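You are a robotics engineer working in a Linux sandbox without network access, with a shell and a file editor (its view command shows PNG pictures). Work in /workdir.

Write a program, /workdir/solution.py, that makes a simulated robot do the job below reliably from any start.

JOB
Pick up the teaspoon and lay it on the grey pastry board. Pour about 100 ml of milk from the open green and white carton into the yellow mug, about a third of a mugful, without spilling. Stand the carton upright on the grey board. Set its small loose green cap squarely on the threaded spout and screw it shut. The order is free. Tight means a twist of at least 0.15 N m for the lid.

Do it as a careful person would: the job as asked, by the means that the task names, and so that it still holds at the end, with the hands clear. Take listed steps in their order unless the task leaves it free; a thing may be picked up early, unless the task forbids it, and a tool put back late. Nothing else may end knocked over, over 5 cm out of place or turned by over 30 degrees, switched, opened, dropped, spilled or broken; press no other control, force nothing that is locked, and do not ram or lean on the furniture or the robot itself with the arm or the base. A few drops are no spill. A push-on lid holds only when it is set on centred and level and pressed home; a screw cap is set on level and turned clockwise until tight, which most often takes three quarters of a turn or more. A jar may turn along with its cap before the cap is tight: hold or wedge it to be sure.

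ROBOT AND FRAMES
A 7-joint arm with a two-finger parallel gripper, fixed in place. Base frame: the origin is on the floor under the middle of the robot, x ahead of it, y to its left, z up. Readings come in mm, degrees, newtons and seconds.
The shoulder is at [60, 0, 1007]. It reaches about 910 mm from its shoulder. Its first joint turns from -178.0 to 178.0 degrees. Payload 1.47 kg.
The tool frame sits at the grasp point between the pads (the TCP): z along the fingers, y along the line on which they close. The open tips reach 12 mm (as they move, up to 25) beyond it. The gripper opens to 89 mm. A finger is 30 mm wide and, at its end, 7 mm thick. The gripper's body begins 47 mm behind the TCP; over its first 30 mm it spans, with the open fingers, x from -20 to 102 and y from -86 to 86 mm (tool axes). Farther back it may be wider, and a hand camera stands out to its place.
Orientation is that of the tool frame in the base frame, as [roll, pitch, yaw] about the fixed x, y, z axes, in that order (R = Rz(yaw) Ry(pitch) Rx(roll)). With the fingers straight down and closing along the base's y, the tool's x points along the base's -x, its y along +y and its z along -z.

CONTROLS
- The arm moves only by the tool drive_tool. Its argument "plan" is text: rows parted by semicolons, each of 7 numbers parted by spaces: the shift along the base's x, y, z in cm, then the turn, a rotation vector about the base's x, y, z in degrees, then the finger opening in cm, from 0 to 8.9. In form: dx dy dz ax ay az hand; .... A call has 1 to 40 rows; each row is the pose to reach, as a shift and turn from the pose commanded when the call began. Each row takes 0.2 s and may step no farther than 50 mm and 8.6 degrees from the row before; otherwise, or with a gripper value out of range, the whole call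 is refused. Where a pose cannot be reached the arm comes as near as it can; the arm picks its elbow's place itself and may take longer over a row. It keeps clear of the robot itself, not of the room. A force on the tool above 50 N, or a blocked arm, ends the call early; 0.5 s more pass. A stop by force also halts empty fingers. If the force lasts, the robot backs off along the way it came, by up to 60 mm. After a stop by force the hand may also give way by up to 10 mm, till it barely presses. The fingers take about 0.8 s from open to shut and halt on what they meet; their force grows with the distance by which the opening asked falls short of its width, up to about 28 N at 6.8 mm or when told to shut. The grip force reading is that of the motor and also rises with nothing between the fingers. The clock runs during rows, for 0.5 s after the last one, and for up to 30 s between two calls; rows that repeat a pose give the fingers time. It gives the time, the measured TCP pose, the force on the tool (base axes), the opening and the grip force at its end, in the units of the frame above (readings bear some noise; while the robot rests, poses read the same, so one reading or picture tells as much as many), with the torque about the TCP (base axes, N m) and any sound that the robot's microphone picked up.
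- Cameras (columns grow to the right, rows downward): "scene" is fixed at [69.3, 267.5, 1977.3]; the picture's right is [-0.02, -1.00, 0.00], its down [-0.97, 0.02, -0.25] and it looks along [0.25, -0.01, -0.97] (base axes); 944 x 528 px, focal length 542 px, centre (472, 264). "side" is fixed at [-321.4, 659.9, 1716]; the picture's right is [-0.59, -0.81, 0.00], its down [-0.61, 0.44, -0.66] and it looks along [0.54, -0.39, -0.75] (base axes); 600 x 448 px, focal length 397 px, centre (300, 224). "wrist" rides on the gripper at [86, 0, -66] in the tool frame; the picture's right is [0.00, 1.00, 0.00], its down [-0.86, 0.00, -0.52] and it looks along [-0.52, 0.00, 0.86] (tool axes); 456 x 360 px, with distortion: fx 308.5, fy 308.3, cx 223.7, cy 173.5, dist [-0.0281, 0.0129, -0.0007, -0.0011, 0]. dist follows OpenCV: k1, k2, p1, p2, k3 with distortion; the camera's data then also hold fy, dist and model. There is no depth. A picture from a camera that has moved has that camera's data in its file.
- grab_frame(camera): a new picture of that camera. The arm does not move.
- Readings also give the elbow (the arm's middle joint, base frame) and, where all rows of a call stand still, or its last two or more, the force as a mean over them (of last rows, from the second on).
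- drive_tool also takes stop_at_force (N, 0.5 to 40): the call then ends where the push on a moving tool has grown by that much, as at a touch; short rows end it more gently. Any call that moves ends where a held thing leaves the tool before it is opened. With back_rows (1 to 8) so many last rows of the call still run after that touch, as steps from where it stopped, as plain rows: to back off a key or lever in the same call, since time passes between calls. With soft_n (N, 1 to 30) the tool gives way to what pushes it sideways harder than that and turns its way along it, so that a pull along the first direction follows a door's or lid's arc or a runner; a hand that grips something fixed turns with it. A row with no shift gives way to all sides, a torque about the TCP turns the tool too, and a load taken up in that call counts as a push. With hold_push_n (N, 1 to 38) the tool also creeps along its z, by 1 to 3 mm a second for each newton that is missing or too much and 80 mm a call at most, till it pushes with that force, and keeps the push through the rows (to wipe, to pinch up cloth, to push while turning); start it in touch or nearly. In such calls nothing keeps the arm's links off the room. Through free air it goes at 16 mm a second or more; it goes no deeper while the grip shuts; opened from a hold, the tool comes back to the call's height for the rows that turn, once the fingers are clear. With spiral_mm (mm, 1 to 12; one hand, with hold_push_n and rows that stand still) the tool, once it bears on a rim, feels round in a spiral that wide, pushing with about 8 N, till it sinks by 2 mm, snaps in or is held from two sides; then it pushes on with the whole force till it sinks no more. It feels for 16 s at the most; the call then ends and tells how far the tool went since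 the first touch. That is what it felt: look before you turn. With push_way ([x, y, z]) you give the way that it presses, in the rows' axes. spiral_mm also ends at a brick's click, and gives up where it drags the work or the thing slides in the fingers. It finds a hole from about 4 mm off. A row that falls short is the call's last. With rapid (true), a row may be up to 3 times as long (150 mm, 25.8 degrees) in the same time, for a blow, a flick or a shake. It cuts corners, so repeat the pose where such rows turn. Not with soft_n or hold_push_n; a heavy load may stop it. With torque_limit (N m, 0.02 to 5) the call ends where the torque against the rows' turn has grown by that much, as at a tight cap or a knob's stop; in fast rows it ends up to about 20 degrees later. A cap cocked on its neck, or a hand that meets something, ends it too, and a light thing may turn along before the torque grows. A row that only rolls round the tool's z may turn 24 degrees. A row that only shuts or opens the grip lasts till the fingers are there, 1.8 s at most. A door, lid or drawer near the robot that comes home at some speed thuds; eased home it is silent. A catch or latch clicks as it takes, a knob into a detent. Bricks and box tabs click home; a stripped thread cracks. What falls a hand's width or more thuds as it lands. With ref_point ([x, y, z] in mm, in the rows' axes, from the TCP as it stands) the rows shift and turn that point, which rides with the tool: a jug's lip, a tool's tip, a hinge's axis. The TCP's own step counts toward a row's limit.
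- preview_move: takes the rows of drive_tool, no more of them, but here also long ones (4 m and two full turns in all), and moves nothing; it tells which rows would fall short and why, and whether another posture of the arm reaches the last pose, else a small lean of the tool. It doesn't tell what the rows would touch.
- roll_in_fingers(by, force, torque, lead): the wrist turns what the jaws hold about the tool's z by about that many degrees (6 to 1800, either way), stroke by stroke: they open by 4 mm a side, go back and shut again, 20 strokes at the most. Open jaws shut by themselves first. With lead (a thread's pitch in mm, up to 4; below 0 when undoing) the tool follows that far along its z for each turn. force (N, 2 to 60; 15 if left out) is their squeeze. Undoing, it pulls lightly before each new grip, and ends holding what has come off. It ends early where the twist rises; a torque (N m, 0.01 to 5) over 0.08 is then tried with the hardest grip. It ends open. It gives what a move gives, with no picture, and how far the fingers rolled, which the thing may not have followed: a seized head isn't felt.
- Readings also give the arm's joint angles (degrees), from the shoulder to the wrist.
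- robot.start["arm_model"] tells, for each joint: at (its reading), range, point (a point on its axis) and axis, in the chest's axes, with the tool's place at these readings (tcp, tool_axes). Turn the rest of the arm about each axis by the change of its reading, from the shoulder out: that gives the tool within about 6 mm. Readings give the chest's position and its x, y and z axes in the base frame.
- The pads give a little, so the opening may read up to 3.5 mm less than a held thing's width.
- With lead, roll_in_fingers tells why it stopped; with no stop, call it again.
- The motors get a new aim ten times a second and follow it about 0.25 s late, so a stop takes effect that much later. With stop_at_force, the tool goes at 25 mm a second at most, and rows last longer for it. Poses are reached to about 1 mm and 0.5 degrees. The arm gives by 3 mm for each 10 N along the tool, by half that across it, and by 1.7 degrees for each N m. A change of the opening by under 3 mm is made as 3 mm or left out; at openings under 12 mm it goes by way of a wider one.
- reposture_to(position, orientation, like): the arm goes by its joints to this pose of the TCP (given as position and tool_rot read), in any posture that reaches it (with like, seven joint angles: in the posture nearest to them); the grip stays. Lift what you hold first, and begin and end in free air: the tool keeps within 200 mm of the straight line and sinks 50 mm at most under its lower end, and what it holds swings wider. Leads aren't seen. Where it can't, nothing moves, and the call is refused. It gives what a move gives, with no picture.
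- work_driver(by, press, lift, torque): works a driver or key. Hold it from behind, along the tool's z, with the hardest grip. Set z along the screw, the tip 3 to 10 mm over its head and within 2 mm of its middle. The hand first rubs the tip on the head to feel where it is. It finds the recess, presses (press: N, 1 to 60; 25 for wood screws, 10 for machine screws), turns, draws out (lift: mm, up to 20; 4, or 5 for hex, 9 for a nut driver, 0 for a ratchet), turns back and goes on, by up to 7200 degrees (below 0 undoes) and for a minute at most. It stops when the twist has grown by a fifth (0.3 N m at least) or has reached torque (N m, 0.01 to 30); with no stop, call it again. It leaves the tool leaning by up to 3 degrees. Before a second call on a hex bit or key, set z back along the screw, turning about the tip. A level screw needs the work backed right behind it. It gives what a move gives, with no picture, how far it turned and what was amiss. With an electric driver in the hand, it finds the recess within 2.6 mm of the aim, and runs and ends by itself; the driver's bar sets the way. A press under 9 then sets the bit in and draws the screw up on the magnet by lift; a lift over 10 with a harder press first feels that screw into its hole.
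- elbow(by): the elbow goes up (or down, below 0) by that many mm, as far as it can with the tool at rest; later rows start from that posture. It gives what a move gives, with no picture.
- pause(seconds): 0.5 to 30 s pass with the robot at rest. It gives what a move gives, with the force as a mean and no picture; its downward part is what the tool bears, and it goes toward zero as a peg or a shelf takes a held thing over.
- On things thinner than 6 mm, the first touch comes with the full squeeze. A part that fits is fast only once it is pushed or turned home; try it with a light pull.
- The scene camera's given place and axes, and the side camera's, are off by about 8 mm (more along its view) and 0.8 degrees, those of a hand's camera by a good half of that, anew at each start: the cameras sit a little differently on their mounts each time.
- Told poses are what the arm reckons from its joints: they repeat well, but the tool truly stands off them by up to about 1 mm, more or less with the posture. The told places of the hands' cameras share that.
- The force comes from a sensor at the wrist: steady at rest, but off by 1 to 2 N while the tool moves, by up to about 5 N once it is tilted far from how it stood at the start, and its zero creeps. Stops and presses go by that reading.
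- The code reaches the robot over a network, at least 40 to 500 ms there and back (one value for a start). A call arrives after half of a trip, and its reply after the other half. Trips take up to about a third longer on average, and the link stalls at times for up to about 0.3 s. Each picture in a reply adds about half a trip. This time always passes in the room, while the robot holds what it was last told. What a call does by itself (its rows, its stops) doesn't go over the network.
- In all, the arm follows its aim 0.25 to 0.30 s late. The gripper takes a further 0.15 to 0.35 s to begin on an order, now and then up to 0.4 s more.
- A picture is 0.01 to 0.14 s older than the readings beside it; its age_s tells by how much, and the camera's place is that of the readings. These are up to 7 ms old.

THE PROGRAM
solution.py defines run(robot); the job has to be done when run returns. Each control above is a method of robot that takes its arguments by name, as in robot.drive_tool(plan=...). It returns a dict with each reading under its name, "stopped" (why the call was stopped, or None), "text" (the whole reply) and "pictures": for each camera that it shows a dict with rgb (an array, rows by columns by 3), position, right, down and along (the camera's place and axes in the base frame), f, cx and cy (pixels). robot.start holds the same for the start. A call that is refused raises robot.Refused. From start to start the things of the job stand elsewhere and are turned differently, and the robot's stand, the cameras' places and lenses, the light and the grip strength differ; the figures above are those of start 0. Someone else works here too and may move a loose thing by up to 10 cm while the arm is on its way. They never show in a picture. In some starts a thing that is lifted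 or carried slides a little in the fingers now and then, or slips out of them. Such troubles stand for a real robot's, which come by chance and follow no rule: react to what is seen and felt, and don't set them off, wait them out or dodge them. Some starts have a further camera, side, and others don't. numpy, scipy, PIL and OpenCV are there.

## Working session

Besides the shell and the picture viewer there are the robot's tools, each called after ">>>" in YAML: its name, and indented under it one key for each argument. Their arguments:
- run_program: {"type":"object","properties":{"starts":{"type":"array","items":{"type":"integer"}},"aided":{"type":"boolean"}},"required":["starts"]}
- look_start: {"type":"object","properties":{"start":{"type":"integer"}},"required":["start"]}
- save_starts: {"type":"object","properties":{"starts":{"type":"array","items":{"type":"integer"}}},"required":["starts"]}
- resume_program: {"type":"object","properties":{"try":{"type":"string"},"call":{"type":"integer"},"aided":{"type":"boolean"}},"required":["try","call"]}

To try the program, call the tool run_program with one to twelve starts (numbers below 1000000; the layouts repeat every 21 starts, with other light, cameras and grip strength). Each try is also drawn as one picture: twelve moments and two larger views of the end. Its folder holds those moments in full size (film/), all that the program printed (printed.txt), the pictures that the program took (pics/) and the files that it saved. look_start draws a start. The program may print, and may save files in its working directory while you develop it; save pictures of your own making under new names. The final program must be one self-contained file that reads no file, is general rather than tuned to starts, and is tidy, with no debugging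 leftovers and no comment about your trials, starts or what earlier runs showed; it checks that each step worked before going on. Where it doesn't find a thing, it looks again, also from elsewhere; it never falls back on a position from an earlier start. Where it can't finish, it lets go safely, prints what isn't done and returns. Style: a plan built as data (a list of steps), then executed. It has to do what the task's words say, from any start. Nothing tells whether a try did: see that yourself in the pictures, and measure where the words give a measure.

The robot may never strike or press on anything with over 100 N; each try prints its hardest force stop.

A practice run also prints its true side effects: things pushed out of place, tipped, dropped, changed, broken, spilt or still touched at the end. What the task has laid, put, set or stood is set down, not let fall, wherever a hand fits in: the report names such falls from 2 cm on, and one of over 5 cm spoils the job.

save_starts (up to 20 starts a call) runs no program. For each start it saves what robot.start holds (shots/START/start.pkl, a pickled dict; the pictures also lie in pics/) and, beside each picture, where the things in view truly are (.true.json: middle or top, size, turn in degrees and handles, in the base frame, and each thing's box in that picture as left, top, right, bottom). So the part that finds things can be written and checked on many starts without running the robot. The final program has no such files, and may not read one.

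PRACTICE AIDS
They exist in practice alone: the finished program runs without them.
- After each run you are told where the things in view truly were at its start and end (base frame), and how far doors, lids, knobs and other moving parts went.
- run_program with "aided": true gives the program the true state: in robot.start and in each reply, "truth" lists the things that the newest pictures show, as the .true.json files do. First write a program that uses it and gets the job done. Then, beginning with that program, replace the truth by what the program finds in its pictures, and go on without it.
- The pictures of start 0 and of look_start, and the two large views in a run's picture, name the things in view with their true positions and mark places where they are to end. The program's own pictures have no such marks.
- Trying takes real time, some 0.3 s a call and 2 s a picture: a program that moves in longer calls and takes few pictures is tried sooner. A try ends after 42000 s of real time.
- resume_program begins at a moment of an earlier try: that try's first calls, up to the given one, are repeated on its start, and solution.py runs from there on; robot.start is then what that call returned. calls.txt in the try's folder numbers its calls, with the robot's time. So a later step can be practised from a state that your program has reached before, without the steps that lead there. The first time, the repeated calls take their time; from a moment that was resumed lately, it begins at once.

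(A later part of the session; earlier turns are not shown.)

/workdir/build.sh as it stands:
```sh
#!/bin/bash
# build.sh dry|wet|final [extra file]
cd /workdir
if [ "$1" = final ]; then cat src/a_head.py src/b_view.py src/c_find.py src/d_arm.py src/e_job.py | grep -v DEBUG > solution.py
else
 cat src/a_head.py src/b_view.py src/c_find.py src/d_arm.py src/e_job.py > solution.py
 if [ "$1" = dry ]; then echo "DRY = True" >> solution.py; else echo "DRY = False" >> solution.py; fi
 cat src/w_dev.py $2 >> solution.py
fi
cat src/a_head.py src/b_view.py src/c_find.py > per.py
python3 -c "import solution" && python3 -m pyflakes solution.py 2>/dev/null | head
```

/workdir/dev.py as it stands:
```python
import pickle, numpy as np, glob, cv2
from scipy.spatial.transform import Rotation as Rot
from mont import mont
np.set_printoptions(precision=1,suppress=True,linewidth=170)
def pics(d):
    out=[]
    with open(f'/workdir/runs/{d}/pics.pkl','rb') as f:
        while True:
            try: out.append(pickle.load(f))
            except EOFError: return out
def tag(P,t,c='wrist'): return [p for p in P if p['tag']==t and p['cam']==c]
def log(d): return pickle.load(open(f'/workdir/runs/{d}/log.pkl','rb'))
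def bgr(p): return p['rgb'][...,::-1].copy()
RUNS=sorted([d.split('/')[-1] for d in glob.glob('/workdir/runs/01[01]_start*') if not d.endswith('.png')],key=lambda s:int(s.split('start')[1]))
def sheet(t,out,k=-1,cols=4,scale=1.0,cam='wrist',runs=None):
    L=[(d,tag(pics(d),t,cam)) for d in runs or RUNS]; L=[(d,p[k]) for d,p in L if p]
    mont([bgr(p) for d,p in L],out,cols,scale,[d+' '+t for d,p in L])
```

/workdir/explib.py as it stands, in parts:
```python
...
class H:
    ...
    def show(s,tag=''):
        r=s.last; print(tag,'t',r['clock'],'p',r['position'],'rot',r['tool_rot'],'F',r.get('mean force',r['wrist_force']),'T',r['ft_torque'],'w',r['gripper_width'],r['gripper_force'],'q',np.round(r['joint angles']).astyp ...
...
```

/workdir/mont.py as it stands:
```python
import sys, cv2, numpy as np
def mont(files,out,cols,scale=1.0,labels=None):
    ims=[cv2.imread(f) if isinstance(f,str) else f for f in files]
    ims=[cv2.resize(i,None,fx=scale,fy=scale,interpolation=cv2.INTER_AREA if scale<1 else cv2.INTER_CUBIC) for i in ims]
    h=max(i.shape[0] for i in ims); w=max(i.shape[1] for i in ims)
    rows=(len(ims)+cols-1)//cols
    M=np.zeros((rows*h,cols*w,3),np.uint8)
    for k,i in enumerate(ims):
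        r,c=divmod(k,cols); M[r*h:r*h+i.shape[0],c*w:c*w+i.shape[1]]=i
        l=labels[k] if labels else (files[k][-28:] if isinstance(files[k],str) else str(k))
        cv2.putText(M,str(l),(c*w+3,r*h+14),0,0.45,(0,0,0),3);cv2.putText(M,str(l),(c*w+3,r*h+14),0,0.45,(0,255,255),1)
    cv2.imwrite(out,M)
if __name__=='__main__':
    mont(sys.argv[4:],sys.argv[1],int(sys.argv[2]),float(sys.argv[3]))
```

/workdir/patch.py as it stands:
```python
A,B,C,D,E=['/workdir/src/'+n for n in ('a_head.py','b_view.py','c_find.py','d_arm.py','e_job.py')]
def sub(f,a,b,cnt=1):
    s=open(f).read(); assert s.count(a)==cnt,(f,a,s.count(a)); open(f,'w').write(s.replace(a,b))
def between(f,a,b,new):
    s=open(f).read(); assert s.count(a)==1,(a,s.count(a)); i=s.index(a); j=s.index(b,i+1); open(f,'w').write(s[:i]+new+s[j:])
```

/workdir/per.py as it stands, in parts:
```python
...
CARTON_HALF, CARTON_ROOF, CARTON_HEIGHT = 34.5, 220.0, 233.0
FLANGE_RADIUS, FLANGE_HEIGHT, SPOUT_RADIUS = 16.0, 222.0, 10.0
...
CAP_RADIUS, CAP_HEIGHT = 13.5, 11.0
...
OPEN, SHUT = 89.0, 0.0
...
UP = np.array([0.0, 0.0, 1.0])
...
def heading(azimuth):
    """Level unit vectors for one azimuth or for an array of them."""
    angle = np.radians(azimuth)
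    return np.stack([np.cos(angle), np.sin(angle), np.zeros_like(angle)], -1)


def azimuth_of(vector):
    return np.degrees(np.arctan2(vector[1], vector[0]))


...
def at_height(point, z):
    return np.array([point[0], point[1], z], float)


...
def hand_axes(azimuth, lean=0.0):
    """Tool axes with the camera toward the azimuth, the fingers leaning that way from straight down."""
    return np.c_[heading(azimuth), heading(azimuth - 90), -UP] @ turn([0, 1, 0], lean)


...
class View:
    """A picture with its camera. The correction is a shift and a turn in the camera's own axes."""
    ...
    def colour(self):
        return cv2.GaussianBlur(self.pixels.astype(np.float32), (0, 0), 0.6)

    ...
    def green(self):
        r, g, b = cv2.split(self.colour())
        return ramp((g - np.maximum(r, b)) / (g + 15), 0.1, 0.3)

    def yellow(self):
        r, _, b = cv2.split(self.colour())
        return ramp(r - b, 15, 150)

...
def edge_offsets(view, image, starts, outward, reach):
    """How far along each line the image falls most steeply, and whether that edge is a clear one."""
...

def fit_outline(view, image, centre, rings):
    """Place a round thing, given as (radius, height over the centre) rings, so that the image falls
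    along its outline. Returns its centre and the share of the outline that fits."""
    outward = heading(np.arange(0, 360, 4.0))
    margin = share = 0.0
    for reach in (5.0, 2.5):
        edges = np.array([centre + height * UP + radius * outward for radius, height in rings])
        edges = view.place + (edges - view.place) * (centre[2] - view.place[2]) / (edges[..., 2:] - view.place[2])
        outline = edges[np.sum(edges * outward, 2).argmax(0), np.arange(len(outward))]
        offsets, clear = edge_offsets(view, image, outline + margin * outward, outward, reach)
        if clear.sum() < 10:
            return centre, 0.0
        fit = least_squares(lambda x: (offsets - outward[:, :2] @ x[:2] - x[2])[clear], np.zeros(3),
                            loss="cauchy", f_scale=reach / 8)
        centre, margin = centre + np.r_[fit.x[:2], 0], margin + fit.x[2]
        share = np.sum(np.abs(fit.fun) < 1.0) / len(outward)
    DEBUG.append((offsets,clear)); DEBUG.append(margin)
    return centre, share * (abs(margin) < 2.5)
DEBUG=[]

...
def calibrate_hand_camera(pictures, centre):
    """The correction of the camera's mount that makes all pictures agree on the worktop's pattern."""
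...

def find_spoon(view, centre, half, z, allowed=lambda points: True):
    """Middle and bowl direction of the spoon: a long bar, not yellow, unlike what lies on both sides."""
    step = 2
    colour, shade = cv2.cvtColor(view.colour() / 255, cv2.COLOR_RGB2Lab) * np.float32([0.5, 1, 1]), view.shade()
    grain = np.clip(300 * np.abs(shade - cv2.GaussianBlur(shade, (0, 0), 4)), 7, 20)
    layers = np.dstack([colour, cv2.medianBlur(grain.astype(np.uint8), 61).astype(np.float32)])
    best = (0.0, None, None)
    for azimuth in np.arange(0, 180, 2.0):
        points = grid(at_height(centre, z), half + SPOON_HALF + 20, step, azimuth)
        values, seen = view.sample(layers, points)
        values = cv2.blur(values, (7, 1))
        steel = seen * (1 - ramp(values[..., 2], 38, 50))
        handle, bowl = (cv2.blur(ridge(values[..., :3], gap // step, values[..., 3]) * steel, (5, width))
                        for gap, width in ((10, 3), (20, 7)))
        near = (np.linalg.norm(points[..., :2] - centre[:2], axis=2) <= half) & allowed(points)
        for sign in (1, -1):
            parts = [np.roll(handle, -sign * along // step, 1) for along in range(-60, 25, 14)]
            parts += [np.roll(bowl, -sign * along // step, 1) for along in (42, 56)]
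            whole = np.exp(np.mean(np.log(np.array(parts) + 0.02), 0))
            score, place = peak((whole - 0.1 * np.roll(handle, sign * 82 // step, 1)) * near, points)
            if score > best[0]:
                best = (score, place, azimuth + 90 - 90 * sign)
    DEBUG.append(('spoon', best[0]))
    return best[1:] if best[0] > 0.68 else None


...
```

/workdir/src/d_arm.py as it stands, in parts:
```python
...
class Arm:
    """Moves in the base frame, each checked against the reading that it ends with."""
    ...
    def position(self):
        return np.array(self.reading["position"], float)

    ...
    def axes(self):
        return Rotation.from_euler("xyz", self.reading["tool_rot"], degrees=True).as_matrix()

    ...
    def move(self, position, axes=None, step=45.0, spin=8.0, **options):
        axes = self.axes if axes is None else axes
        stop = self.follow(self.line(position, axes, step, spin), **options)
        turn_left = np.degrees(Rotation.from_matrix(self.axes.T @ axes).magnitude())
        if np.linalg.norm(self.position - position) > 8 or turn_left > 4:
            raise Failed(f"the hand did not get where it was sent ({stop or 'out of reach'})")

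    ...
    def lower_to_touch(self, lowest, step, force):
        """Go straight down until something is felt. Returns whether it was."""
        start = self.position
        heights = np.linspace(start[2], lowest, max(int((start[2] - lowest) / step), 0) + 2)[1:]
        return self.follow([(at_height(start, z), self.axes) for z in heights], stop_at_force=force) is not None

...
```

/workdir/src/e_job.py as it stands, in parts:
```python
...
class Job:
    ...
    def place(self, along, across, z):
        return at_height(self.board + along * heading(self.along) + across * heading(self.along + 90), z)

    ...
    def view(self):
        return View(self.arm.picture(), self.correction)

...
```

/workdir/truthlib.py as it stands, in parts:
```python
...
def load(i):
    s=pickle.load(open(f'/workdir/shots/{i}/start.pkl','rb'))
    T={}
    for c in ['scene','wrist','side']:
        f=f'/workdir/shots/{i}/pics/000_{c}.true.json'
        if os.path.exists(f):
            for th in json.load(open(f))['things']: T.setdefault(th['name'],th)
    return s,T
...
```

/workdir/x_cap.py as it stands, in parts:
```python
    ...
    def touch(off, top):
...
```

View /workdir/v/show.png

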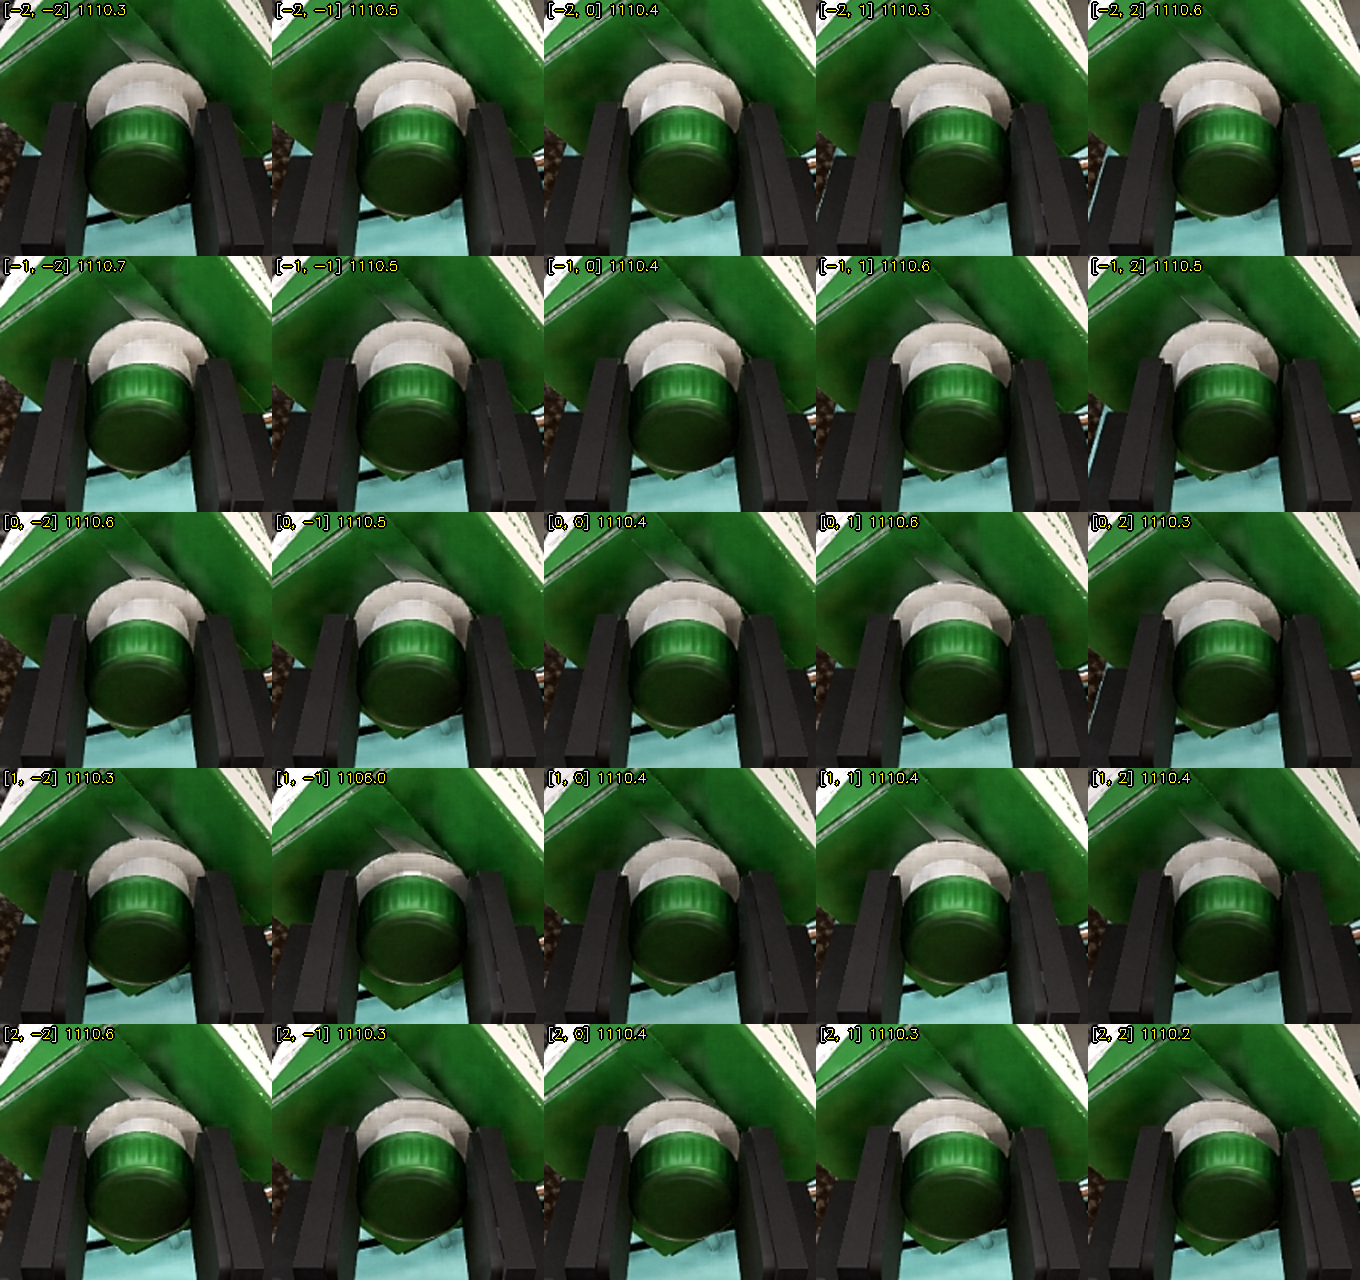

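```bash
cd /workdir
python3 - <<'EOF'
from patch import *
between(B,'def fit_outline','DEBUG=[]','''def fit_outline(view, image, centre, rings, azimuths=np.arange(0, 360, 4.0)):
    """Place a round thing, given as (radius, height over the centre) rings, so that the image falls
    along its outline. Returns its centre and the share of the outline that fits. Only a whole
    outline may come out a little larger or smaller than given."""
    outward = heading(azimuths)
    growth = float(np.ptp(azimuths) > 270)
    margin = share = 0.0
    for reach in (5.0, 2.5):
        edges = np.array([centre + height * UP + radius * outward for radius, height in rings])
        edges = view.place + (edges - view.place) * (centre[2] - view.place[2]) / (edges[..., 2:] - view.place[2])
        outline = edges[np.sum(edges * outward, 2).argmax(0), np.arange(len(outward))]
        offsets, clear = edge_offsets(view, image, outline + margin * outward, outward, reach)
        if clear.sum() < 10:
            return centre, 0.0
        fit = least_squares(lambda x: (offsets - outward[:, :2] @ x[:2] - growth * x[2])[clear], np.zeros(3),
                            loss="cauchy", f_scale=reach / 8)
        centre, margin = centre + np.r_[fit.x[:2], 0], margin + growth * fit.x[2]
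        share = np.sum(np.abs(fit.fun) < 1.0) / len(outward)
    DEBUG.append((offsets,clear)); DEBUG.append(margin)
    return centre, share * (abs(margin) < 2.5)
''')
sub(B,'''    def yellow(self):
''','''    def white(self):
        return self.colour().min(2) / 120

    def yellow(self):
''')
sub(C,'def find_spoon','''def cap_offset(view, foot):
    """How far the held cap seems to be from the spout's axis, taking it to rest on the spout's rim.
    A cap that has sunk over the spout seems to be nearer to the camera instead."""
    white, toward = view.white(), azimuth_of(view.place - foot)
    flange, flange_share = fit_outline(view, white, foot + FLANGE_HEIGHT * UP, [(FLANGE_RADIUS, 0), (FLANGE_RADIUS, -2)],
                                       toward + np.arange(-70, 71, 2.0))
    axis = at_height(flange, foot[2] + CARTON_HEIGHT)
    cap, cap_share = fit_outline(view, -white, axis + 2 * heading(toward), [(CAP_RADIUS, 0)],
                                 toward + np.arange(-50, 51, 2.0))
    DEBUG.append(('capoff', flange_share, cap_share, (cap - axis) @ heading(toward), (cap - axis) @ heading(toward - 90)))
    return cap - axis if min(flange_share, cap_share) > 0.5 else None


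def find_spoon''')
EOF
./build.sh dry; cat > t_off.py <<'EOF'
import sys
from dev import *
import per
from per import *
np.set_printoptions(precision=2)
O=pickle.load(open(f'runs/{sys.argv[1]}/touch.pkl','rb'))
P=[p for p in pics(sys.argv[2]) if p['cam']=='wrist' and ('survey' in p['tag'] or 'locate_board' in p['tag'] or 'look_into' in p['tag'])][:7]
T=P[1]['truth']; ua=T['mug']['yaw']; c=at_height(np.array(T['pastry board']['centre'])+370*heading(ua)+50*heading(ua+90),845)
fix=calibrate_hand_camera(P,c); print(fix)
for f in (fix,np.zeros(6)):
  est=[]
  for o in O:
    R=o['R0']; foot=at_height(o['T']['milk carton']['centre'],852)
    off=cap_offset(View(o['pic'],f),foot); at=((o['pos']-o['p0'])@R)[:2]
    if off is None: print(None,per.DEBUG[-1]); continue
    if f is fix: print(at,o['pos'][2],(off@R)[:2],'=> centre',at-(off@R)[:2],np.array(per.DEBUG[-1][1:3]))
    if o['pos'][2]>O[0]['pos'][2]-2: est.append(at-(off@R)[:2])
  print(np.mean(est,0),np.std(est,0))
EOF
python3 t_off.py 016_start6 015_start6
```

```text
[-2.    0.81  0.46  0.17  0.16 -0.4 ]
[-3.94  0.71] 1110.6 [-2.32 -0.73] => centre [-1.61  1.44] [1.   0.88]
[-2.15 -1.97] 1110.3 [-1.43 -0.83] => centre [-0.71 -1.14] [1. 1.]
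[-2.15 -1.3 ] 1110.5 [-1.74 -0.48] => centre [-0.4  -0.81] [1. 1.]
[-1.74  0.13] 1110.4 [-1.51  0.32] => centre [-0.24 -0.18] [1. 1.]
[-1.66  1.07] 1110.3 [-1.31  1.01] => centre [-0.34  0.06] [1.   0.98]
[-2.15  2.06] 1110.6 [-1.44  0.59] => centre [-0.71  1.47] [1.   0.92]
[-1.3  -2.77] 1110.7 [-1.08 -1.84] => centre [-0.22 -0.94] [1. 1.]
[-1.43 -0.05] 1110.5 [-1.27  0.14] => centre [-0.16 -0.18] [1. 1.]
[-1.34 -0.22] 1110.4 [-1.17  0.14] => centre [-0.17 -0.37] [1. 1.]
[-0.67  1.12] 1110.6 [-0.53  1.57] => centre [-0.14 -0.45] [1.   0.92]
[-0.99  1.97] 1110.5 [-0.9   1.84] => centre [-0.08  0.13] [1.   0.92]
[-0.22 -2.01] 1110.6 [-0.31 -1.67] => centre [ 0.09 -0.34] [1. 1.]
[ 0.09 -0.63] 1110.5 [ 0.26 -0.19] => centre [-0.17 -0.44] [1. 1.]
[ 0.22 -0.45] 1110.4 [ 0.16 -0.07] => centre [ 0.07 -0.38] [1. 1.]
[0.63 0.98] 1110.6 [0.61 1.21] => centre [ 0.02 -0.23] [1.   0.96]
[0.36 1.74] 1110.3 [0.29 2.22] => centre [ 0.06 -0.47] [1.   0.86]
[ 0.54 -1.97] 1110.3 [ 0.65 -1.96] => centre [-0.11 -0.01] [1. 1.]
[ 1.43 -1.07] 1106.0 [5.12 0.17] => centre [-3.69 -1.24] [0.96 1.  ]
[0.76 0.49] 1110.4 [0.72 1.  ] => centre [ 0.04 -0.51] [1.   0.96]
[1.48 0.85] 1110.4 [1.26 1.19] => centre [ 0.22 -0.34] [0.99 1.  ]
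[1.03 1.52] 1110.4 [0.69 1.94] => centre [ 0.34 -0.41] [1.   0.88]
[ 2.01 -1.79] 1110.6 [ 2.04 -1.16] => centre [-0.03 -0.63] [1. 1.]
[ 2.1  -1.07] 1110.3 [ 2.07 -0.66] => centre [ 0.04 -0.41] [1. 1.]
[2.24 0.  ] 1110.4 [2.17 0.83] => centre [ 0.06 -0.83] [0.99 1.  ]
[1.74 1.21] 1110.3 [1.76 1.75] => centre [-0.02 -0.54] [0.97 1.  ]
[2.23 1.79] 1110.2 [2.48 2.34] => centre [-0.25 -0.55] [0.99 0.86]
[-0.18 -0.28] [0.38 0.59]
[-0.19 -0.27] [0.38 0.6 ]
```

```bash
cd /workdir; python3 - <<'EOF'
from patch import *
sub(C,'''    flange, flange_share = fit_outline(view, white, foot + FLANGE_HEIGHT * UP, [(FLANGE_RADIUS, 0), (FLANGE_RADIUS, -2)],
''','''    flange, flange_share = fit_outline(view, white, foot + FLANGE_HEIGHT * UP, [(FLANGE_RADIUS, 0)],
''')
sub(C,"axis + 2 * heading(toward), [(CAP_RADIUS, 0)],\n                                 toward","axis, [(CAP_RADIUS, 0)], toward")
EOF
cat > x_cap.py <<'EOF'

def run(robot):
    warnings.simplefilter('ignore')
    robot.start.setdefault('arm_model', {'point': [[0,0,0],[60,0,0]]})
    arm = Arm(robot); arm.opening = SHUT
    p0 = arm.position; R = hand_axes(azimuth_of(arm.axes[:, 1]) + 90); out = []
    def touch(off, top):
        arm.move(at_height(p0 + R @ np.r_[off, 0], top), R, step=10)
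        pre = arm.position
        arm.lower_to_touch(top - 25, 2, 3)
        r = arm.reading; g = robot.grab_frame(camera='wrist'); T = {t['name']: t for t in g['truth']}
        out.append(dict(off=off, pre=pre, pos=arm.position, R=arm.axes, R0=R, p0=p0, pic=g['pictures']['wrist'], T=T, tq=r['ft_torque'], F=r['wrist_force']))
        z = arm.position[2]; est = cap_offset(View(g['pictures']['wrist']), at_height(arm.position, 852))
        c = None if est is None else ((arm.position - est - p0) @ R)[:2]
        arm.move(at_height(arm.position, max(z, out[0]['pos'][2]) + 3), step=10)
        return z, c
    z, c = touch([0, 2.5], p0[2]); top = z + 3
    rng = np.random.default_rng(1)
    for k in range(30):
        zz, cc = touch(c + rng.uniform(-1.1, 1.1, 2), top)
        if zz > z - 2 and cc is not None: c = (c + cc) / 2
    pickle.dump(out, open('touch.pkl', 'wb'))
EOF
./build.sh dry x_cap.py; python3 t_off.py 016_start6 015_start6 | tail -14
```

```text
[0.63 0.98] 1110.6 [-0.72  1.15] => centre [ 1.35 -0.17] [1.   0.96]
[0.36 1.74] 1110.3 [-1.02  2.07] => centre [ 1.38 -0.33] [1.   0.86]
[ 0.54 -1.97] 1110.3 [-0.7 -2. ] => centre [1.23 0.03] [1. 1.]
[ 1.43 -1.07] 1106.0 [3.71 0.13] => centre [-2.28 -1.2 ] [0.93 1.  ]
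[0.76 0.49] 1110.4 [-0.59  1.02] => centre [ 1.35 -0.53] [1.   0.96]
[1.48 0.85] 1110.4 [-0.05  1.24] => centre [ 1.53 -0.38] [0.99 1.  ]
[1.03 1.52] 1110.4 [-0.59  1.91] => centre [ 1.61 -0.38] [1.   0.88]
[ 2.01 -1.79] 1110.6 [ 0.66 -1.26] => centre [ 1.35 -0.53] [1. 1.]
[ 2.1  -1.07] 1110.3 [ 0.74 -0.67] => centre [ 1.36 -0.4 ] [1. 1.]
[2.24 0.  ] 1110.4 [0.79 0.73] => centre [ 1.45 -0.73] [0.97 1.  ]
[1.74 1.21] 1110.3 [0.5  1.69] => centre [ 1.24 -0.48] [0.99 1.  ]
[2.23 1.79] 1110.2 [1.13 2.24] => centre [ 1.11 -0.45] [0.99 0.86]
[ 1.12 -0.22] [0.41 0.59]
[ 1.12 -0.2 ] [0.41 0.6 ]
```

>>> resume_program:
  try: "runs/015_start6"
  call: 122
  aided: true

```text
start 6: the program ran to its end; ended at 476 s after 124 calls; force stops 0; side effects: milk/cap is still touched; picture: runs/017_start6/film.png
truly, at the start (base frame, mm): teaspoon middle [597.0, 174.0, 935.0], turned -45.0 degrees; pastry board middle [240.0, 446.0, 848.0], turned -45.0 degrees; milk carton middle [460.0, 208.0, 961.0], turned 30.0 degrees; mug middle [611.0, 160.0, 887.0], turned -45.0 degrees; lid middle [474.0, 92.0, 850.0], turned -45.0 degrees
truly, at the end (base frame, mm): teaspoon middle [161.0, 518.0, 860.0], turned -39.0 degrees; pastry board middle [240.0, 446.0, 848.0], turned -45.0 degrees; milk carton middle [332.0, 325.0, 968.0], turned 65.0 degrees; mug middle [611.0, 160.0, 887.0], turned -45.0 degrees; lid middle [332.0, 325.0, 1094.0], turned -179.0 degrees; bread box lid middle [509.0, 530.0, 983.0], turned to -0.0 degrees (shut 0.0, open 92.0); bread box middle [509.0, 531.0, 902.0], turned -45.0 degrees; wine cart drawer middle [404.0, 375.0, 754.0], slid to 0.0 (shut 0.0, open 328.0); slice of bread middle [551.0, 487.0, 856.0]; slice of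 bread middle [452.0, 586.0, 856.0]; oil bottle middle [326.0, 685.0, 989.0], turned -53.0 degrees
truly, parts that move: bread box lid turns from 0 (shut) to 92 (open) degrees: -0 at the start, -0 to -0 on the way, -0 at the end; wine cart drawer slides from 0 (shut) to 328 (open) mm: 0 at the start, 0 to 0 on the way, 0 at the end
```

>>> resume_program:
  try: "runs/015_start7"
  call: 117
  aided: true

```text
start 7: the program ran to its end; ended at 348 s after 124 calls; force stops 0; side effects: milk/cap is still touched; picture: runs/018_start7/film.png
truly, at the start (base frame, mm): teaspoon middle [597.0, 174.0, 935.0], turned -45.0 degrees; pastry board middle [240.0, 445.0, 848.0], turned -45.0 degrees; milk carton middle [439.0, 172.0, 961.0], turned -120.0 degrees; mug middle [611.0, 160.0, 887.0], turned -45.0 degrees; lid middle [474.0, 92.0, 850.0], turned -45.0 degrees
truly, at the end (base frame, mm): teaspoon middle [193.0, 504.0, 859.0], turned -46.0 degrees; pastry board middle [240.0, 445.0, 848.0], turned -45.0 degrees; milk carton middle [328.0, 323.0, 968.0], turned -116.0 degrees; mug middle [611.0, 160.0, 887.0], turned -45.0 degrees; lid middle [326.0, 323.0, 1094.0], turned -179.0 degrees; bread box lid middle [509.0, 530.0, 983.0], turned to -0.0 degrees (shut 0.0, open 92.0); bread box middle [509.0, 530.0, 902.0], turned -45.0 degrees; wine cart drawer middle [405.0, 374.0, 754.0], slid to 0.0 (shut 0.0, open 328.0); slice of bread middle [551.0, 487.0, 856.0]; slice of bread middle [452.0, 586.0, 856.0]; oil bottle middle [326.0, 685.0, 989.0], turned -53.0 degrees
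truly, parts that move: bread box lid turns from 0 (shut) to 92 (open) degrees: -0 at the start, -0 to -0 on the way, -0 at the end; wine cart drawer slides from 0 (shut) to 328 (open) mm: 0 at the start, 0 to 0 on the way, 0 at the end
```

>>> resume_program:
  try: "runs/015_start3"
  call: 120
  aided: true

```text
start 3: the program ran to its end; ended at 391 s after 124 calls; force stops 0; side effects: milk/cap is still touched; picture: runs/019_start3/film.png
truly, at the start (base frame, mm): teaspoon middle [138.0, -562.0, 935.0], turned -135.0 degrees; pastry board middle [410.0, -205.0, 848.0], turned -135.0 degrees; milk carton middle [136.0, -419.0, 961.0], turned 149.0 degrees; mug middle [125.0, -575.0, 887.0], turned -135.0 degrees; bread box lid middle [495.0, -473.0, 983.0], turned to -0.0 degrees (shut 0.0, open 92.0); oil bottle middle [650.0, -290.0, 989.0], turned -143.0 degrees
truly, at the end (base frame, mm): teaspoon middle [464.0, -157.0, 859.0], turned -136.0 degrees; pastry board middle [410.0, -205.0, 848.0], turned -135.0 degrees; milk carton middle [278.0, -301.0, 968.0], turned 153.0 degrees; mug middle [125.0, -575.0, 887.0], turned -135.0 degrees; lid middle [277.0, -300.0, 1097.0], turned 102.0 degrees; bread box lid middle [495.0, -473.0, 983.0], turned to -0.0 degrees (shut 0.0, open 92.0); bread box middle [495.0, -474.0, 902.0], turned -135.0 degrees; wine cart drawer middle [339.0, -369.0, 754.0], slid to 0.0 (shut 0.0, open 328.0); slice of bread middle [452.0, -516.0, 856.0]; slice of bread middle [551.0, -417.0, 856.0]; oil bottle middle [650.0, -290.0, 989.0], turned -143.0 degrees
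truly, parts that move: bread box lid turns from 0 (shut) to 92 (open) degrees: -0 at the start, -0 to -0 on the way, -0 at the end; wine cart drawer slides from 0 (shut) to 328 (open) mm: 0 at the start, 0 to 0 on the way, 0 at the end
```

```bash
cd /workdir; python3 - <<'EOF'
from dev import *
import per
from per import *
np.set_printoptions(precision=2)
for d in ('017_start6','018_start7','019_start3'):
    O=pickle.load(open(f'runs/{d}/touch.pkl','rb')); print(d)
    rim=[];seat=[]
    for o in O:
        R=o['R0']; foot=at_height(o['pos'],852); T=o['T']
        off=cap_offset(View(o['pic']),foot); off=(off@R)[:2] if off is not None else np.array([99,99.])
        if o['pos'][2]>O[0]['pos'][2]-2: rim.append(off)
        else: seat.append(np.r_[off,o['pos'][2]-O[0]['pos'][2]])
    rim=np.array(rim); print(' rim',len(rim),'z',O[0]['pos'][2]); print(rim[np.argsort(np.linalg.norm(rim,axis=1))].T); print(' seated',len(seat)); print(np.array(seat).T)
    print(np.array([o['T']['milk carton']['centre'][:2] for o in O]).T)
    print(''.join('S' if o['pos'][2]<O[0]['pos'][2]-2 else '.' for o in O))
EOF
```

```text
017_start6
 rim 21 z 1110.6
[[ 0.34  0.32 -0.12 -0.99 -0.08  1.11 -0.61 -0.08 -0.9  -0.7   0.2  -1.3   0.38  0.18  1.82  1.69  0.37  0.93  1.    1.69 -1.06]
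 [-0.76 -0.88  0.95  0.06  1.33  0.74  1.3   1.48  1.2   1.37  1.54  0.94  1.66  1.91  0.66  1.36  2.23  2.19  2.27  2.19  2.94]]
 seated 10
[[ 3.75  3.74  3.69  3.75  3.74  3.72  3.72  3.7   3.73  3.82]
 [ 0.17  0.16  0.12  0.23  0.05  0.13  0.12  0.14  0.14  0.22]
 [-4.4  -4.6  -4.7  -4.4  -4.7  -4.6  -4.6  -4.6  -4.9  -5.  ]]
[[326. 326. 326. 327. 328. 328. 329. 329. 329. 330. 330. 331. 331. 331. 331. 331. 331. 331. 332. 332. 332. 332. 333. 333. 333. 333. 333. 333. 333. 332. 332.]
 [332. 332. 332. 331. 331. 330. 330. 330. 330. 329. 329. 329. 329. 329. 329. 329. 329. 329. 328. 328. 328. 328. 327. 326. 326. 326. 326. 325. 325. 325. 325.]]
...S.S...SS...S..S....S...S..SS
018_start7
 rim 21 z 1114.8
[[-0.07 -0.05  0.16 -0.18  0.07 -0.07  0.7  -0.14  0.99  0.11  0.13  0.36  0.75 -0.29  1.15 -2.04 -2.03 -0.95  0.62 -2.22 -2.37]
 [ 0.09 -0.11  0.2   0.28 -0.57  0.68  0.37  0.97  0.14  1.17 -1.19  1.17  1.11 -1.39  1.36 -0.04 -0.78  2.27  2.44 -1.89  2.82]]
 seated 10
[[ 2.42  2.39  2.43  2.41  2.45  2.41  2.4   2.47  2.34  2.34]
 [-0.23 -0.24 -0.27 -0.12 -0.24 -0.11 -0.29 -0.21 -0.26 -0.15]
 [-4.4  -4.5  -4.6  -4.6  -4.6  -4.5  -4.7  -4.8  -4.7  -4.8 ]]
[[329. 329. 329. 330. 330. 330. 330. 330. 330. 331. 331. 331. 331. 331. 331. 331. 330. 329. 330. 330. 330. 330. 330. 330. 330. 329. 329. 328. 328. 328. 327.]
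 [326. 326. 327. 325. 324. 324. 324. 324. 324. 324. 322. 322. 322. 322. 322. 323. 322. 323. 323. 323. 323. 323. 323. 323. 323. 323. 324. 324. 324. 324. 322.]]
..SS....SS.....S.SS......SS...S
019_start3
 rim 20 z 1111.6
[[-0.38  0.83  0.43  0.59 -0.45  1.06  0.89 -0.51 -0.97 -0.5   1.06 -0.85  0.88  1.43  0.63 -0.49  0.85  1.37  0.57  0.36]
 [ 0.71  0.1   0.72  0.61  0.99  0.51  0.81  1.12  0.81  1.2   0.8   1.07  1.17  0.64  1.6   1.82  2.44  2.78  3.26  3.93]]
 seated 11
[[ 2.86  2.87  2.94  2.87 99.    2.93  0.47 -0.29 99.    0.92  0.73]
 [-0.53 -0.5  -0.6  -0.64 99.   -0.51  0.86  0.78 99.    1.44 -0.22]
 [-4.6  -4.5  -6.   -6.4  -6.3  -6.3  -2.   -4.   -4.   -3.9  -4.1 ]]
[[ 284.  284.  284.  283.  282.  282.  282.  282.  283.  282.  281.  281.  281.  281.  281.  281.  280.  279.  279.  279.  279.  278.  278.  278.  278.  278.  278.
   278.  278.  278.  278.]
 [-294. -294. -294. -293. -294. -295. -295. -295. -296. -297. -296. -296. -296. -296. -296. -296. -297. -299. -299. -299. -299. -301. -301. -301. -301. -301. -301.
  -301. -301. -301. -301.]]
...SS...S.S.....S...S......SSSS
```

```bash
cd /workdir; cat > t_off2.py <<'EOF'
from dev import *
import per
from per import *
np.set_printoptions(precision=2)
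def ims(v):
    c=v.colour(); r,g,b=cv2.split(c); raw=v.pixels.astype(np.float32)
    return dict(white=c.min(2)/120, lin=(c.min(2)/150)**2, chroma=-(g-(r+b)/2)/35, green=1-v.green(), ratio=(r+b+10)/(2*g+10)*2, sq=np.sqrt(c.min(2)/100))
def meas(v,im,foot,dz,arc=70,arc2=50):
    toward=azimuth_of(v.place-foot)
    fl,s1=fit_outline(v,im,foot+222*UP,[(16,0)],toward+np.arange(-arc,arc+1,2.))
    ax=at_height(fl,foot[2]+233+dz)
    cp,s2=fit_outline(v,-im,ax,[(13.5,0)],toward+np.arange(-arc2,arc2+1,2.))
    return cp-ax,fl,cp,s1,s2
cro=[]
for d in ('016_start6','017_start6','018_start7','019_start3'):
    O=pickle.load(open(f'runs/{d}/touch.pkl','rb')); print(d)
    S=[o for o in O if o['T']['lid']['centre'][2]-o['T']['milk carton']['centre'][2]<120]
    Rm=[o for o in O if o['T']['lid']['centre'][2]-o['T']['milk carton']['centre'][2]>=120]
    print(len(S),''.join('S' if any(o is s for s in S) else '.' for o in O))
    for k in ims(View(O[0]['pic'])):
        E=[];F=[]
        for o in S:
            v=View(o['pic']); e,_,_,s1,s2=meas(v,ims(v)[k],at_height(o['pos'],852),-4.7); E.append(np.r_[(e@o['R0'])[:2],s1,s2])
        for o in Rm:
            v=View(o['pic']); e,_,_,s1,s2=meas(v,ims(v)[k],at_height(o['pos'],852),0); F.append(((e-np.array(o['T']['lid']['centre'])+o['T']['milk carton']['centre'])@o['R0'])[:2])
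        print('  %7s seated'%k,np.median(E,0),np.std(E,0)[:2],'min share',np.min(E,0)[2:],' rim-truth',np.mean(F,0),np.std(F,0))
    if d>'017': cro+=[bgr(o['pic'])[150:310,140:310] for o in (Rm[3],S[0],S[len(S)//2-1],S[-1])]
mont(cro,'v/show.png',4,2.0)
EOF
python3 t_off2.py
```

```text
016_start6
1 .................S........
    white seated [0.01 0.19 0.93 1.  ] [0. 0.] min share [0.93 1.  ]  rim-truth [0.55 0.33] [0.52 0.55]
      lin seated [0.25 0.16 0.86 0.88] [0. 0.] min share [0.86 0.88]  rim-truth [0.88 0.39] [0.59 0.48]
   chroma seated [-0.44  0.02  0.68  1.  ] [0. 0.] min share [0.68 1.  ]  rim-truth [-0.15  0.35] [0.31 0.24]
    green seated [-0.96  0.34  0.72  1.  ] [0. 0.] min share [0.72 1.  ]  rim-truth [-0.37  0.49] [1.3 0.3]
    ratio seated [-0.94  0.03  0.7   1.  ] [0. 0.] min share [0.7 1. ]  rim-truth [-0.52  0.36] [0.37 0.36]
       sq seated [-0.13  0.17  0.94  1.  ] [0. 0.] min share [0.94 1.  ]  rim-truth [0.3  0.31] [0.53 0.53]
017_start6
10 ...S.S...SS...S..S....S...S..SS
    white seated [0.   0.16 0.91 1.  ] [0.03 0.05] min share [0.89 1.  ]  rim-truth [0.24 0.12] [0.39 0.35]
      lin seated [0.25 0.13 0.86 0.81] [0.03 0.11] min share [0.85 0.71]  rim-truth [0.57 0.15] [0.4  0.36]
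   chroma seated [-0.47  0.02  0.68  1.  ] [0.03 0.05] min share [0.66 1.  ]  rim-truth [-0.28  0.08] [0.36 0.36]
    green seated [-1.04  0.31  0.73  1.  ] [0.06 0.04] min share [0.72 1.  ]  rim-truth [-0.84  0.28] [0.37 0.35]
    ratio seated [-0.91  0.05  0.72  1.  ] [0.02 0.03] min share [0.69 1.  ]  rim-truth [-0.72  0.12] [0.36 0.36]
       sq seated [-0.23  0.1   0.91  1.  ] [0.06 0.07] min share [0.87 1.  ]  rim-truth [-0.02  0.1 ] [0.38 0.35]
018_start7
10 ..SS....SS.....S.SS......SS...S
    white seated [-1.14 -0.26  1.    1.  ] [0.04 0.05] min share [1. 1.]  rim-truth [-0.96 -0.08] [0.28 0.39]
      lin seated [-0.79 -0.24  1.    1.  ] [0.06 0.07] min share [1.   0.98]  rim-truth [-0.57 -0.06] [0.28 0.39]
   chroma seated [-1.42 -0.14  0.97  1.  ] [0.05 0.14] min share [0.92 1.  ]  rim-truth [-1.38 -0.05] [0.29 0.4 ]
    green seated [-2.06  0.22  0.89  1.  ] [0.04 0.06] min share [0.83 1.  ]  rim-truth [-2.02  0.16] [0.28 0.39]
    ratio seated [-1.86 -0.09  0.89  1.  ] [0.04 0.05] min share [0.85 1.  ]  rim-truth [-1.76  0.02] [0.29 0.4 ]
       sq seated [-1.35 -0.22  1.    1.  ] [0.04 0.05] min share [1. 1.]  rim-truth [-1.2  -0.08] [0.27 0.39]
019_start3
6 ...SS...S.S.....S...S..........
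    white seated [-0.73 -0.25  1.    0.97] [1.3  1.92] min share [0.25 0.92]  rim-truth [-0.36 -0.25] [1.   0.94]
      lin seated [-0.46 -0.29  0.87  0.69] [0.02 0.06] min share [0.82 0.67]  rim-truth [ 0.01 -0.22] [0.93 0.96]
   chroma seated [-0.7  -0.07  0.92  1.  ] [0.03 0.06] min share [0.92 1.  ]  rim-truth [-0.79 -0.08] [0.39 0.31]
    green seated [-1.47  0.08  0.86  1.  ] [0.03 0.11] min share [0.85 1.  ]  rim-truth [-1.49 -0.03] [0.39 0.31]
    ratio seated [-1.24 -0.06  0.91  1.  ] [0.01 0.06] min share [0.89 1.  ]  rim-truth [-1.25 -0.03] [0.39 0.3 ]
       sq seated [-0.93 -0.24  1.    0.98] [0.01 0.05] min share [1.   0.96]  rim-truth [-0.76 -0.34] [0.39 0.34]
```

View /workdir/v/show.png

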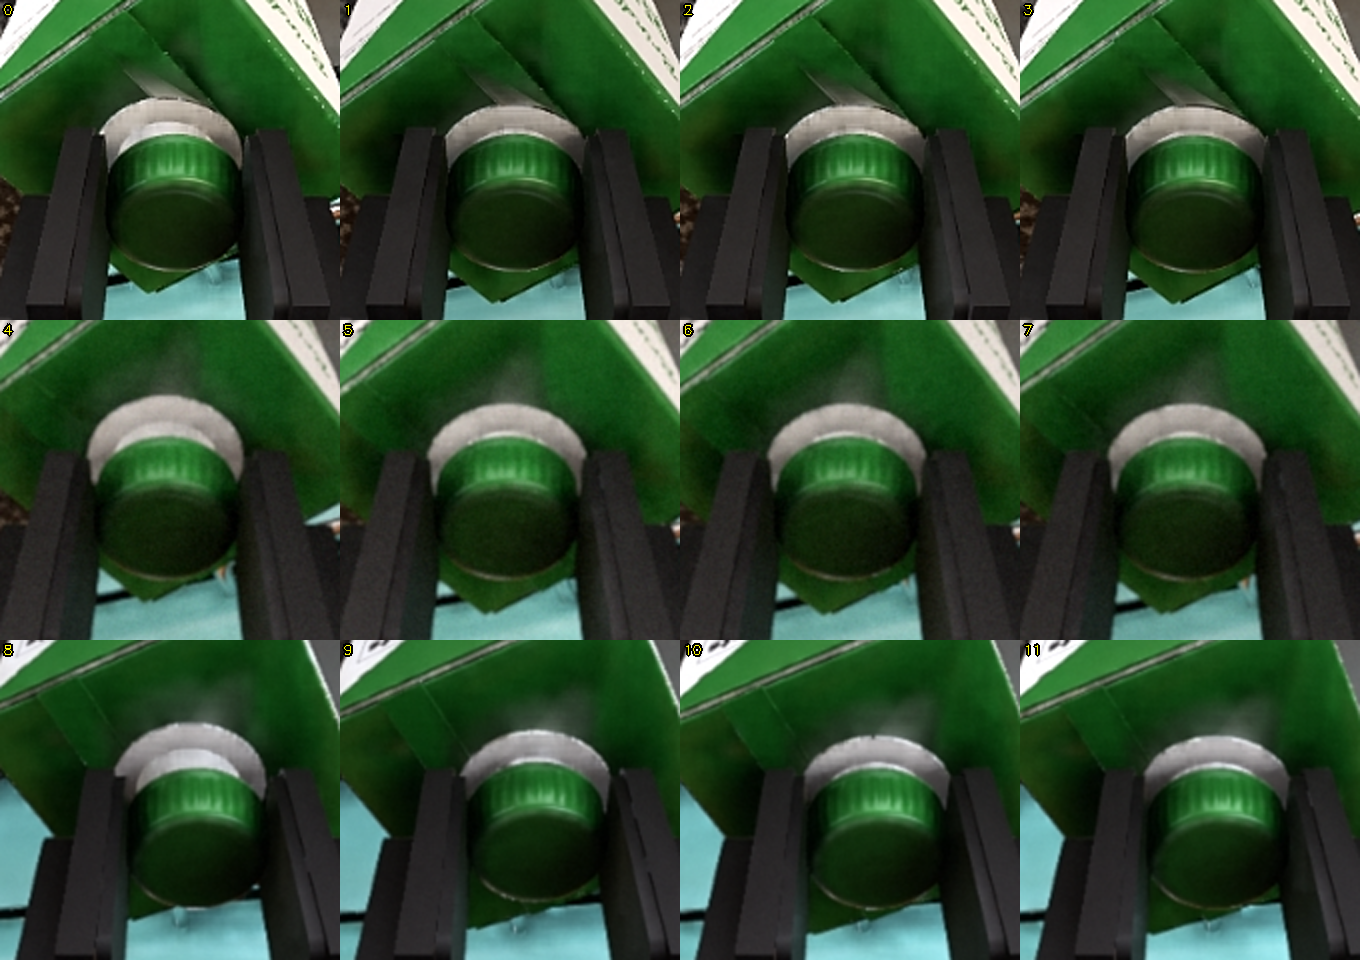

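```bash
cd /workdir; cat >> dev.py <<'EOF'
def fix_of(d):
    import per
    P=[p for p in pics(d) if p['cam']=='wrist' and ('survey' in p['tag'] or 'locate_board' in p['tag'] or 'look_into' in p['tag'])][:7]
    T=P[1]['truth']; ua=T['mug']['yaw']; c=per.at_height(np.array(T['pastry board']['centre'])+370*per.heading(ua)+50*per.heading(ua+90),845)
    return per.calibrate_hand_camera(P,c)
EOF
sed -i "s/print(d)$/fx=fix_of('015_'+d.split('_')[1]); print(d,fx)/; s/View(o\['pic'\])/View(o['pic'],fx)/g" t_off2.py; python3 t_off2.py
```

```text
016_start6 [-2.    0.81  0.46  0.17  0.16 -0.4 ]
1 .................S........
    white seated [0.02 0.22 0.93 1.  ] [0. 0.] min share [0.93 1.  ]  rim-truth [0.55 0.35] [0.52 0.54]
      lin seated [0.23 0.13 0.86 0.88] [0. 0.] min share [0.86 0.88]  rim-truth [0.89 0.4 ] [0.6  0.47]
   chroma seated [-0.44  0.02  0.69  1.  ] [0. 0.] min share [0.69 1.  ]  rim-truth [-0.14  0.39] [0.32 0.24]
    green seated [-0.94  0.34  0.73  1.  ] [0. 0.] min share [0.73 1.  ]  rim-truth [-0.35  0.54] [1.3  0.31]
    ratio seated [-0.91  0.05  0.7   1.  ] [0. 0.] min share [0.7 1. ]  rim-truth [-0.51  0.4 ] [0.36 0.35]
       sq seated [-0.13  0.2   0.93  1.  ] [0. 0.] min share [0.93 1.  ]  rim-truth [0.31 0.34] [0.53 0.53]
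017_start6 [-2.    0.81  0.46  0.17  0.16 -0.4 ]
10 ...S.S...SS...S..S....S...S..SS
    white seated [0.   0.16 0.9  1.  ] [0.04 0.06] min share [0.87 1.  ]  rim-truth [0.26 0.13] [0.4  0.35]
      lin seated [0.26 0.15 0.86 0.81] [0.03 0.09] min share [0.83 0.71]  rim-truth [0.58 0.16] [0.4  0.35]
   chroma seated [-0.46  0.04  0.68  1.  ] [0.03 0.06] min share [0.66 1.  ]  rim-truth [-0.27  0.11] [0.36 0.35]
    green seated [-1.04  0.34  0.72  1.  ] [0.05 0.04] min share [0.7 1. ]  rim-truth [-0.83  0.31] [0.37 0.35]
    ratio seated [-0.91  0.06  0.72  1.  ] [0.03 0.03] min share [0.69 1.  ]  rim-truth [-0.71  0.15] [0.36 0.36]
       sq seated [-0.22  0.1   0.9   1.  ] [0.07 0.07] min share [0.89 1.  ]  rim-truth [-0.01  0.12] [0.38 0.35]
018_start7 [ 0.67  0.46  8.13 -0.07 -0.1   0.03]
10 ..SS....SS.....S.SS......SS...S
    white seated [-0.53 -0.16  1.    1.  ] [0.04 0.04] min share [1. 1.]  rim-truth [-0.22 -0.1 ] [0.28 0.36]
      lin seated [-0.16 -0.2   1.    0.99] [0.04 0.06] min share [1.   0.96]  rim-truth [ 0.18 -0.08] [0.28 0.35]
   chroma seated [-0.8  -0.12  1.    1.  ] [0.03 0.05] min share [0.94 1.  ]  rim-truth [-0.62 -0.1 ] [0.28 0.38]
    green seated [-1.33  0.17  0.89  1.  ] [0.03 0.05] min share [0.85 1.  ]  rim-truth [-1.17  0.08] [0.29 0.37]
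    ratio seated [-1.22 -0.01  0.93  1.  ] [0.03 0.05] min share [0.92 1.  ]  rim-truth [-1.   -0.01] [0.28 0.38]
       sq seated [-0.77 -0.16  1.    1.  ] [0.03 0.05] min share [1. 1.]  rim-truth [-0.47 -0.11] [0.28 0.36]
019_start3 [-6.45  0.3   2.01 -0.21  0.43 -0.16]
6 ...SS...S.S.....S...S..........
    white seated [-0.6  -0.38  0.99  0.96] [0.02 0.06] min share [0.97 0.88]  rim-truth [-0.35 -0.45] [0.4  0.35]
      lin seated [-0.32 -0.37  0.89  0.68] [0.04 0.05] min share [0.86 0.65]  rim-truth [ 0.04 -0.44] [0.39 0.32]
   chroma seated [-0.59 -0.09  0.96  1.  ] [0.03 0.06] min share [0.94 1.  ]  rim-truth [-0.59 -0.13] [0.39 0.32]
    green seated [-1.34 -0.04  0.85  1.  ] [0.02 0.09] min share [0.8 1. ]  rim-truth [-1.27 -0.1 ] [0.39 0.31]
    ratio seated [-1.12 -0.09  0.89  1.  ] [0.01 0.04] min share [0.87 1.  ]  rim-truth [-1.04 -0.06] [0.39 0.3 ]
       sq seated [-0.79 -0.29  0.99  0.99] [0.02 0.04] min share [0.97 0.96]  rim-truth [-0.55 -0.35] [0.39 0.32]
```

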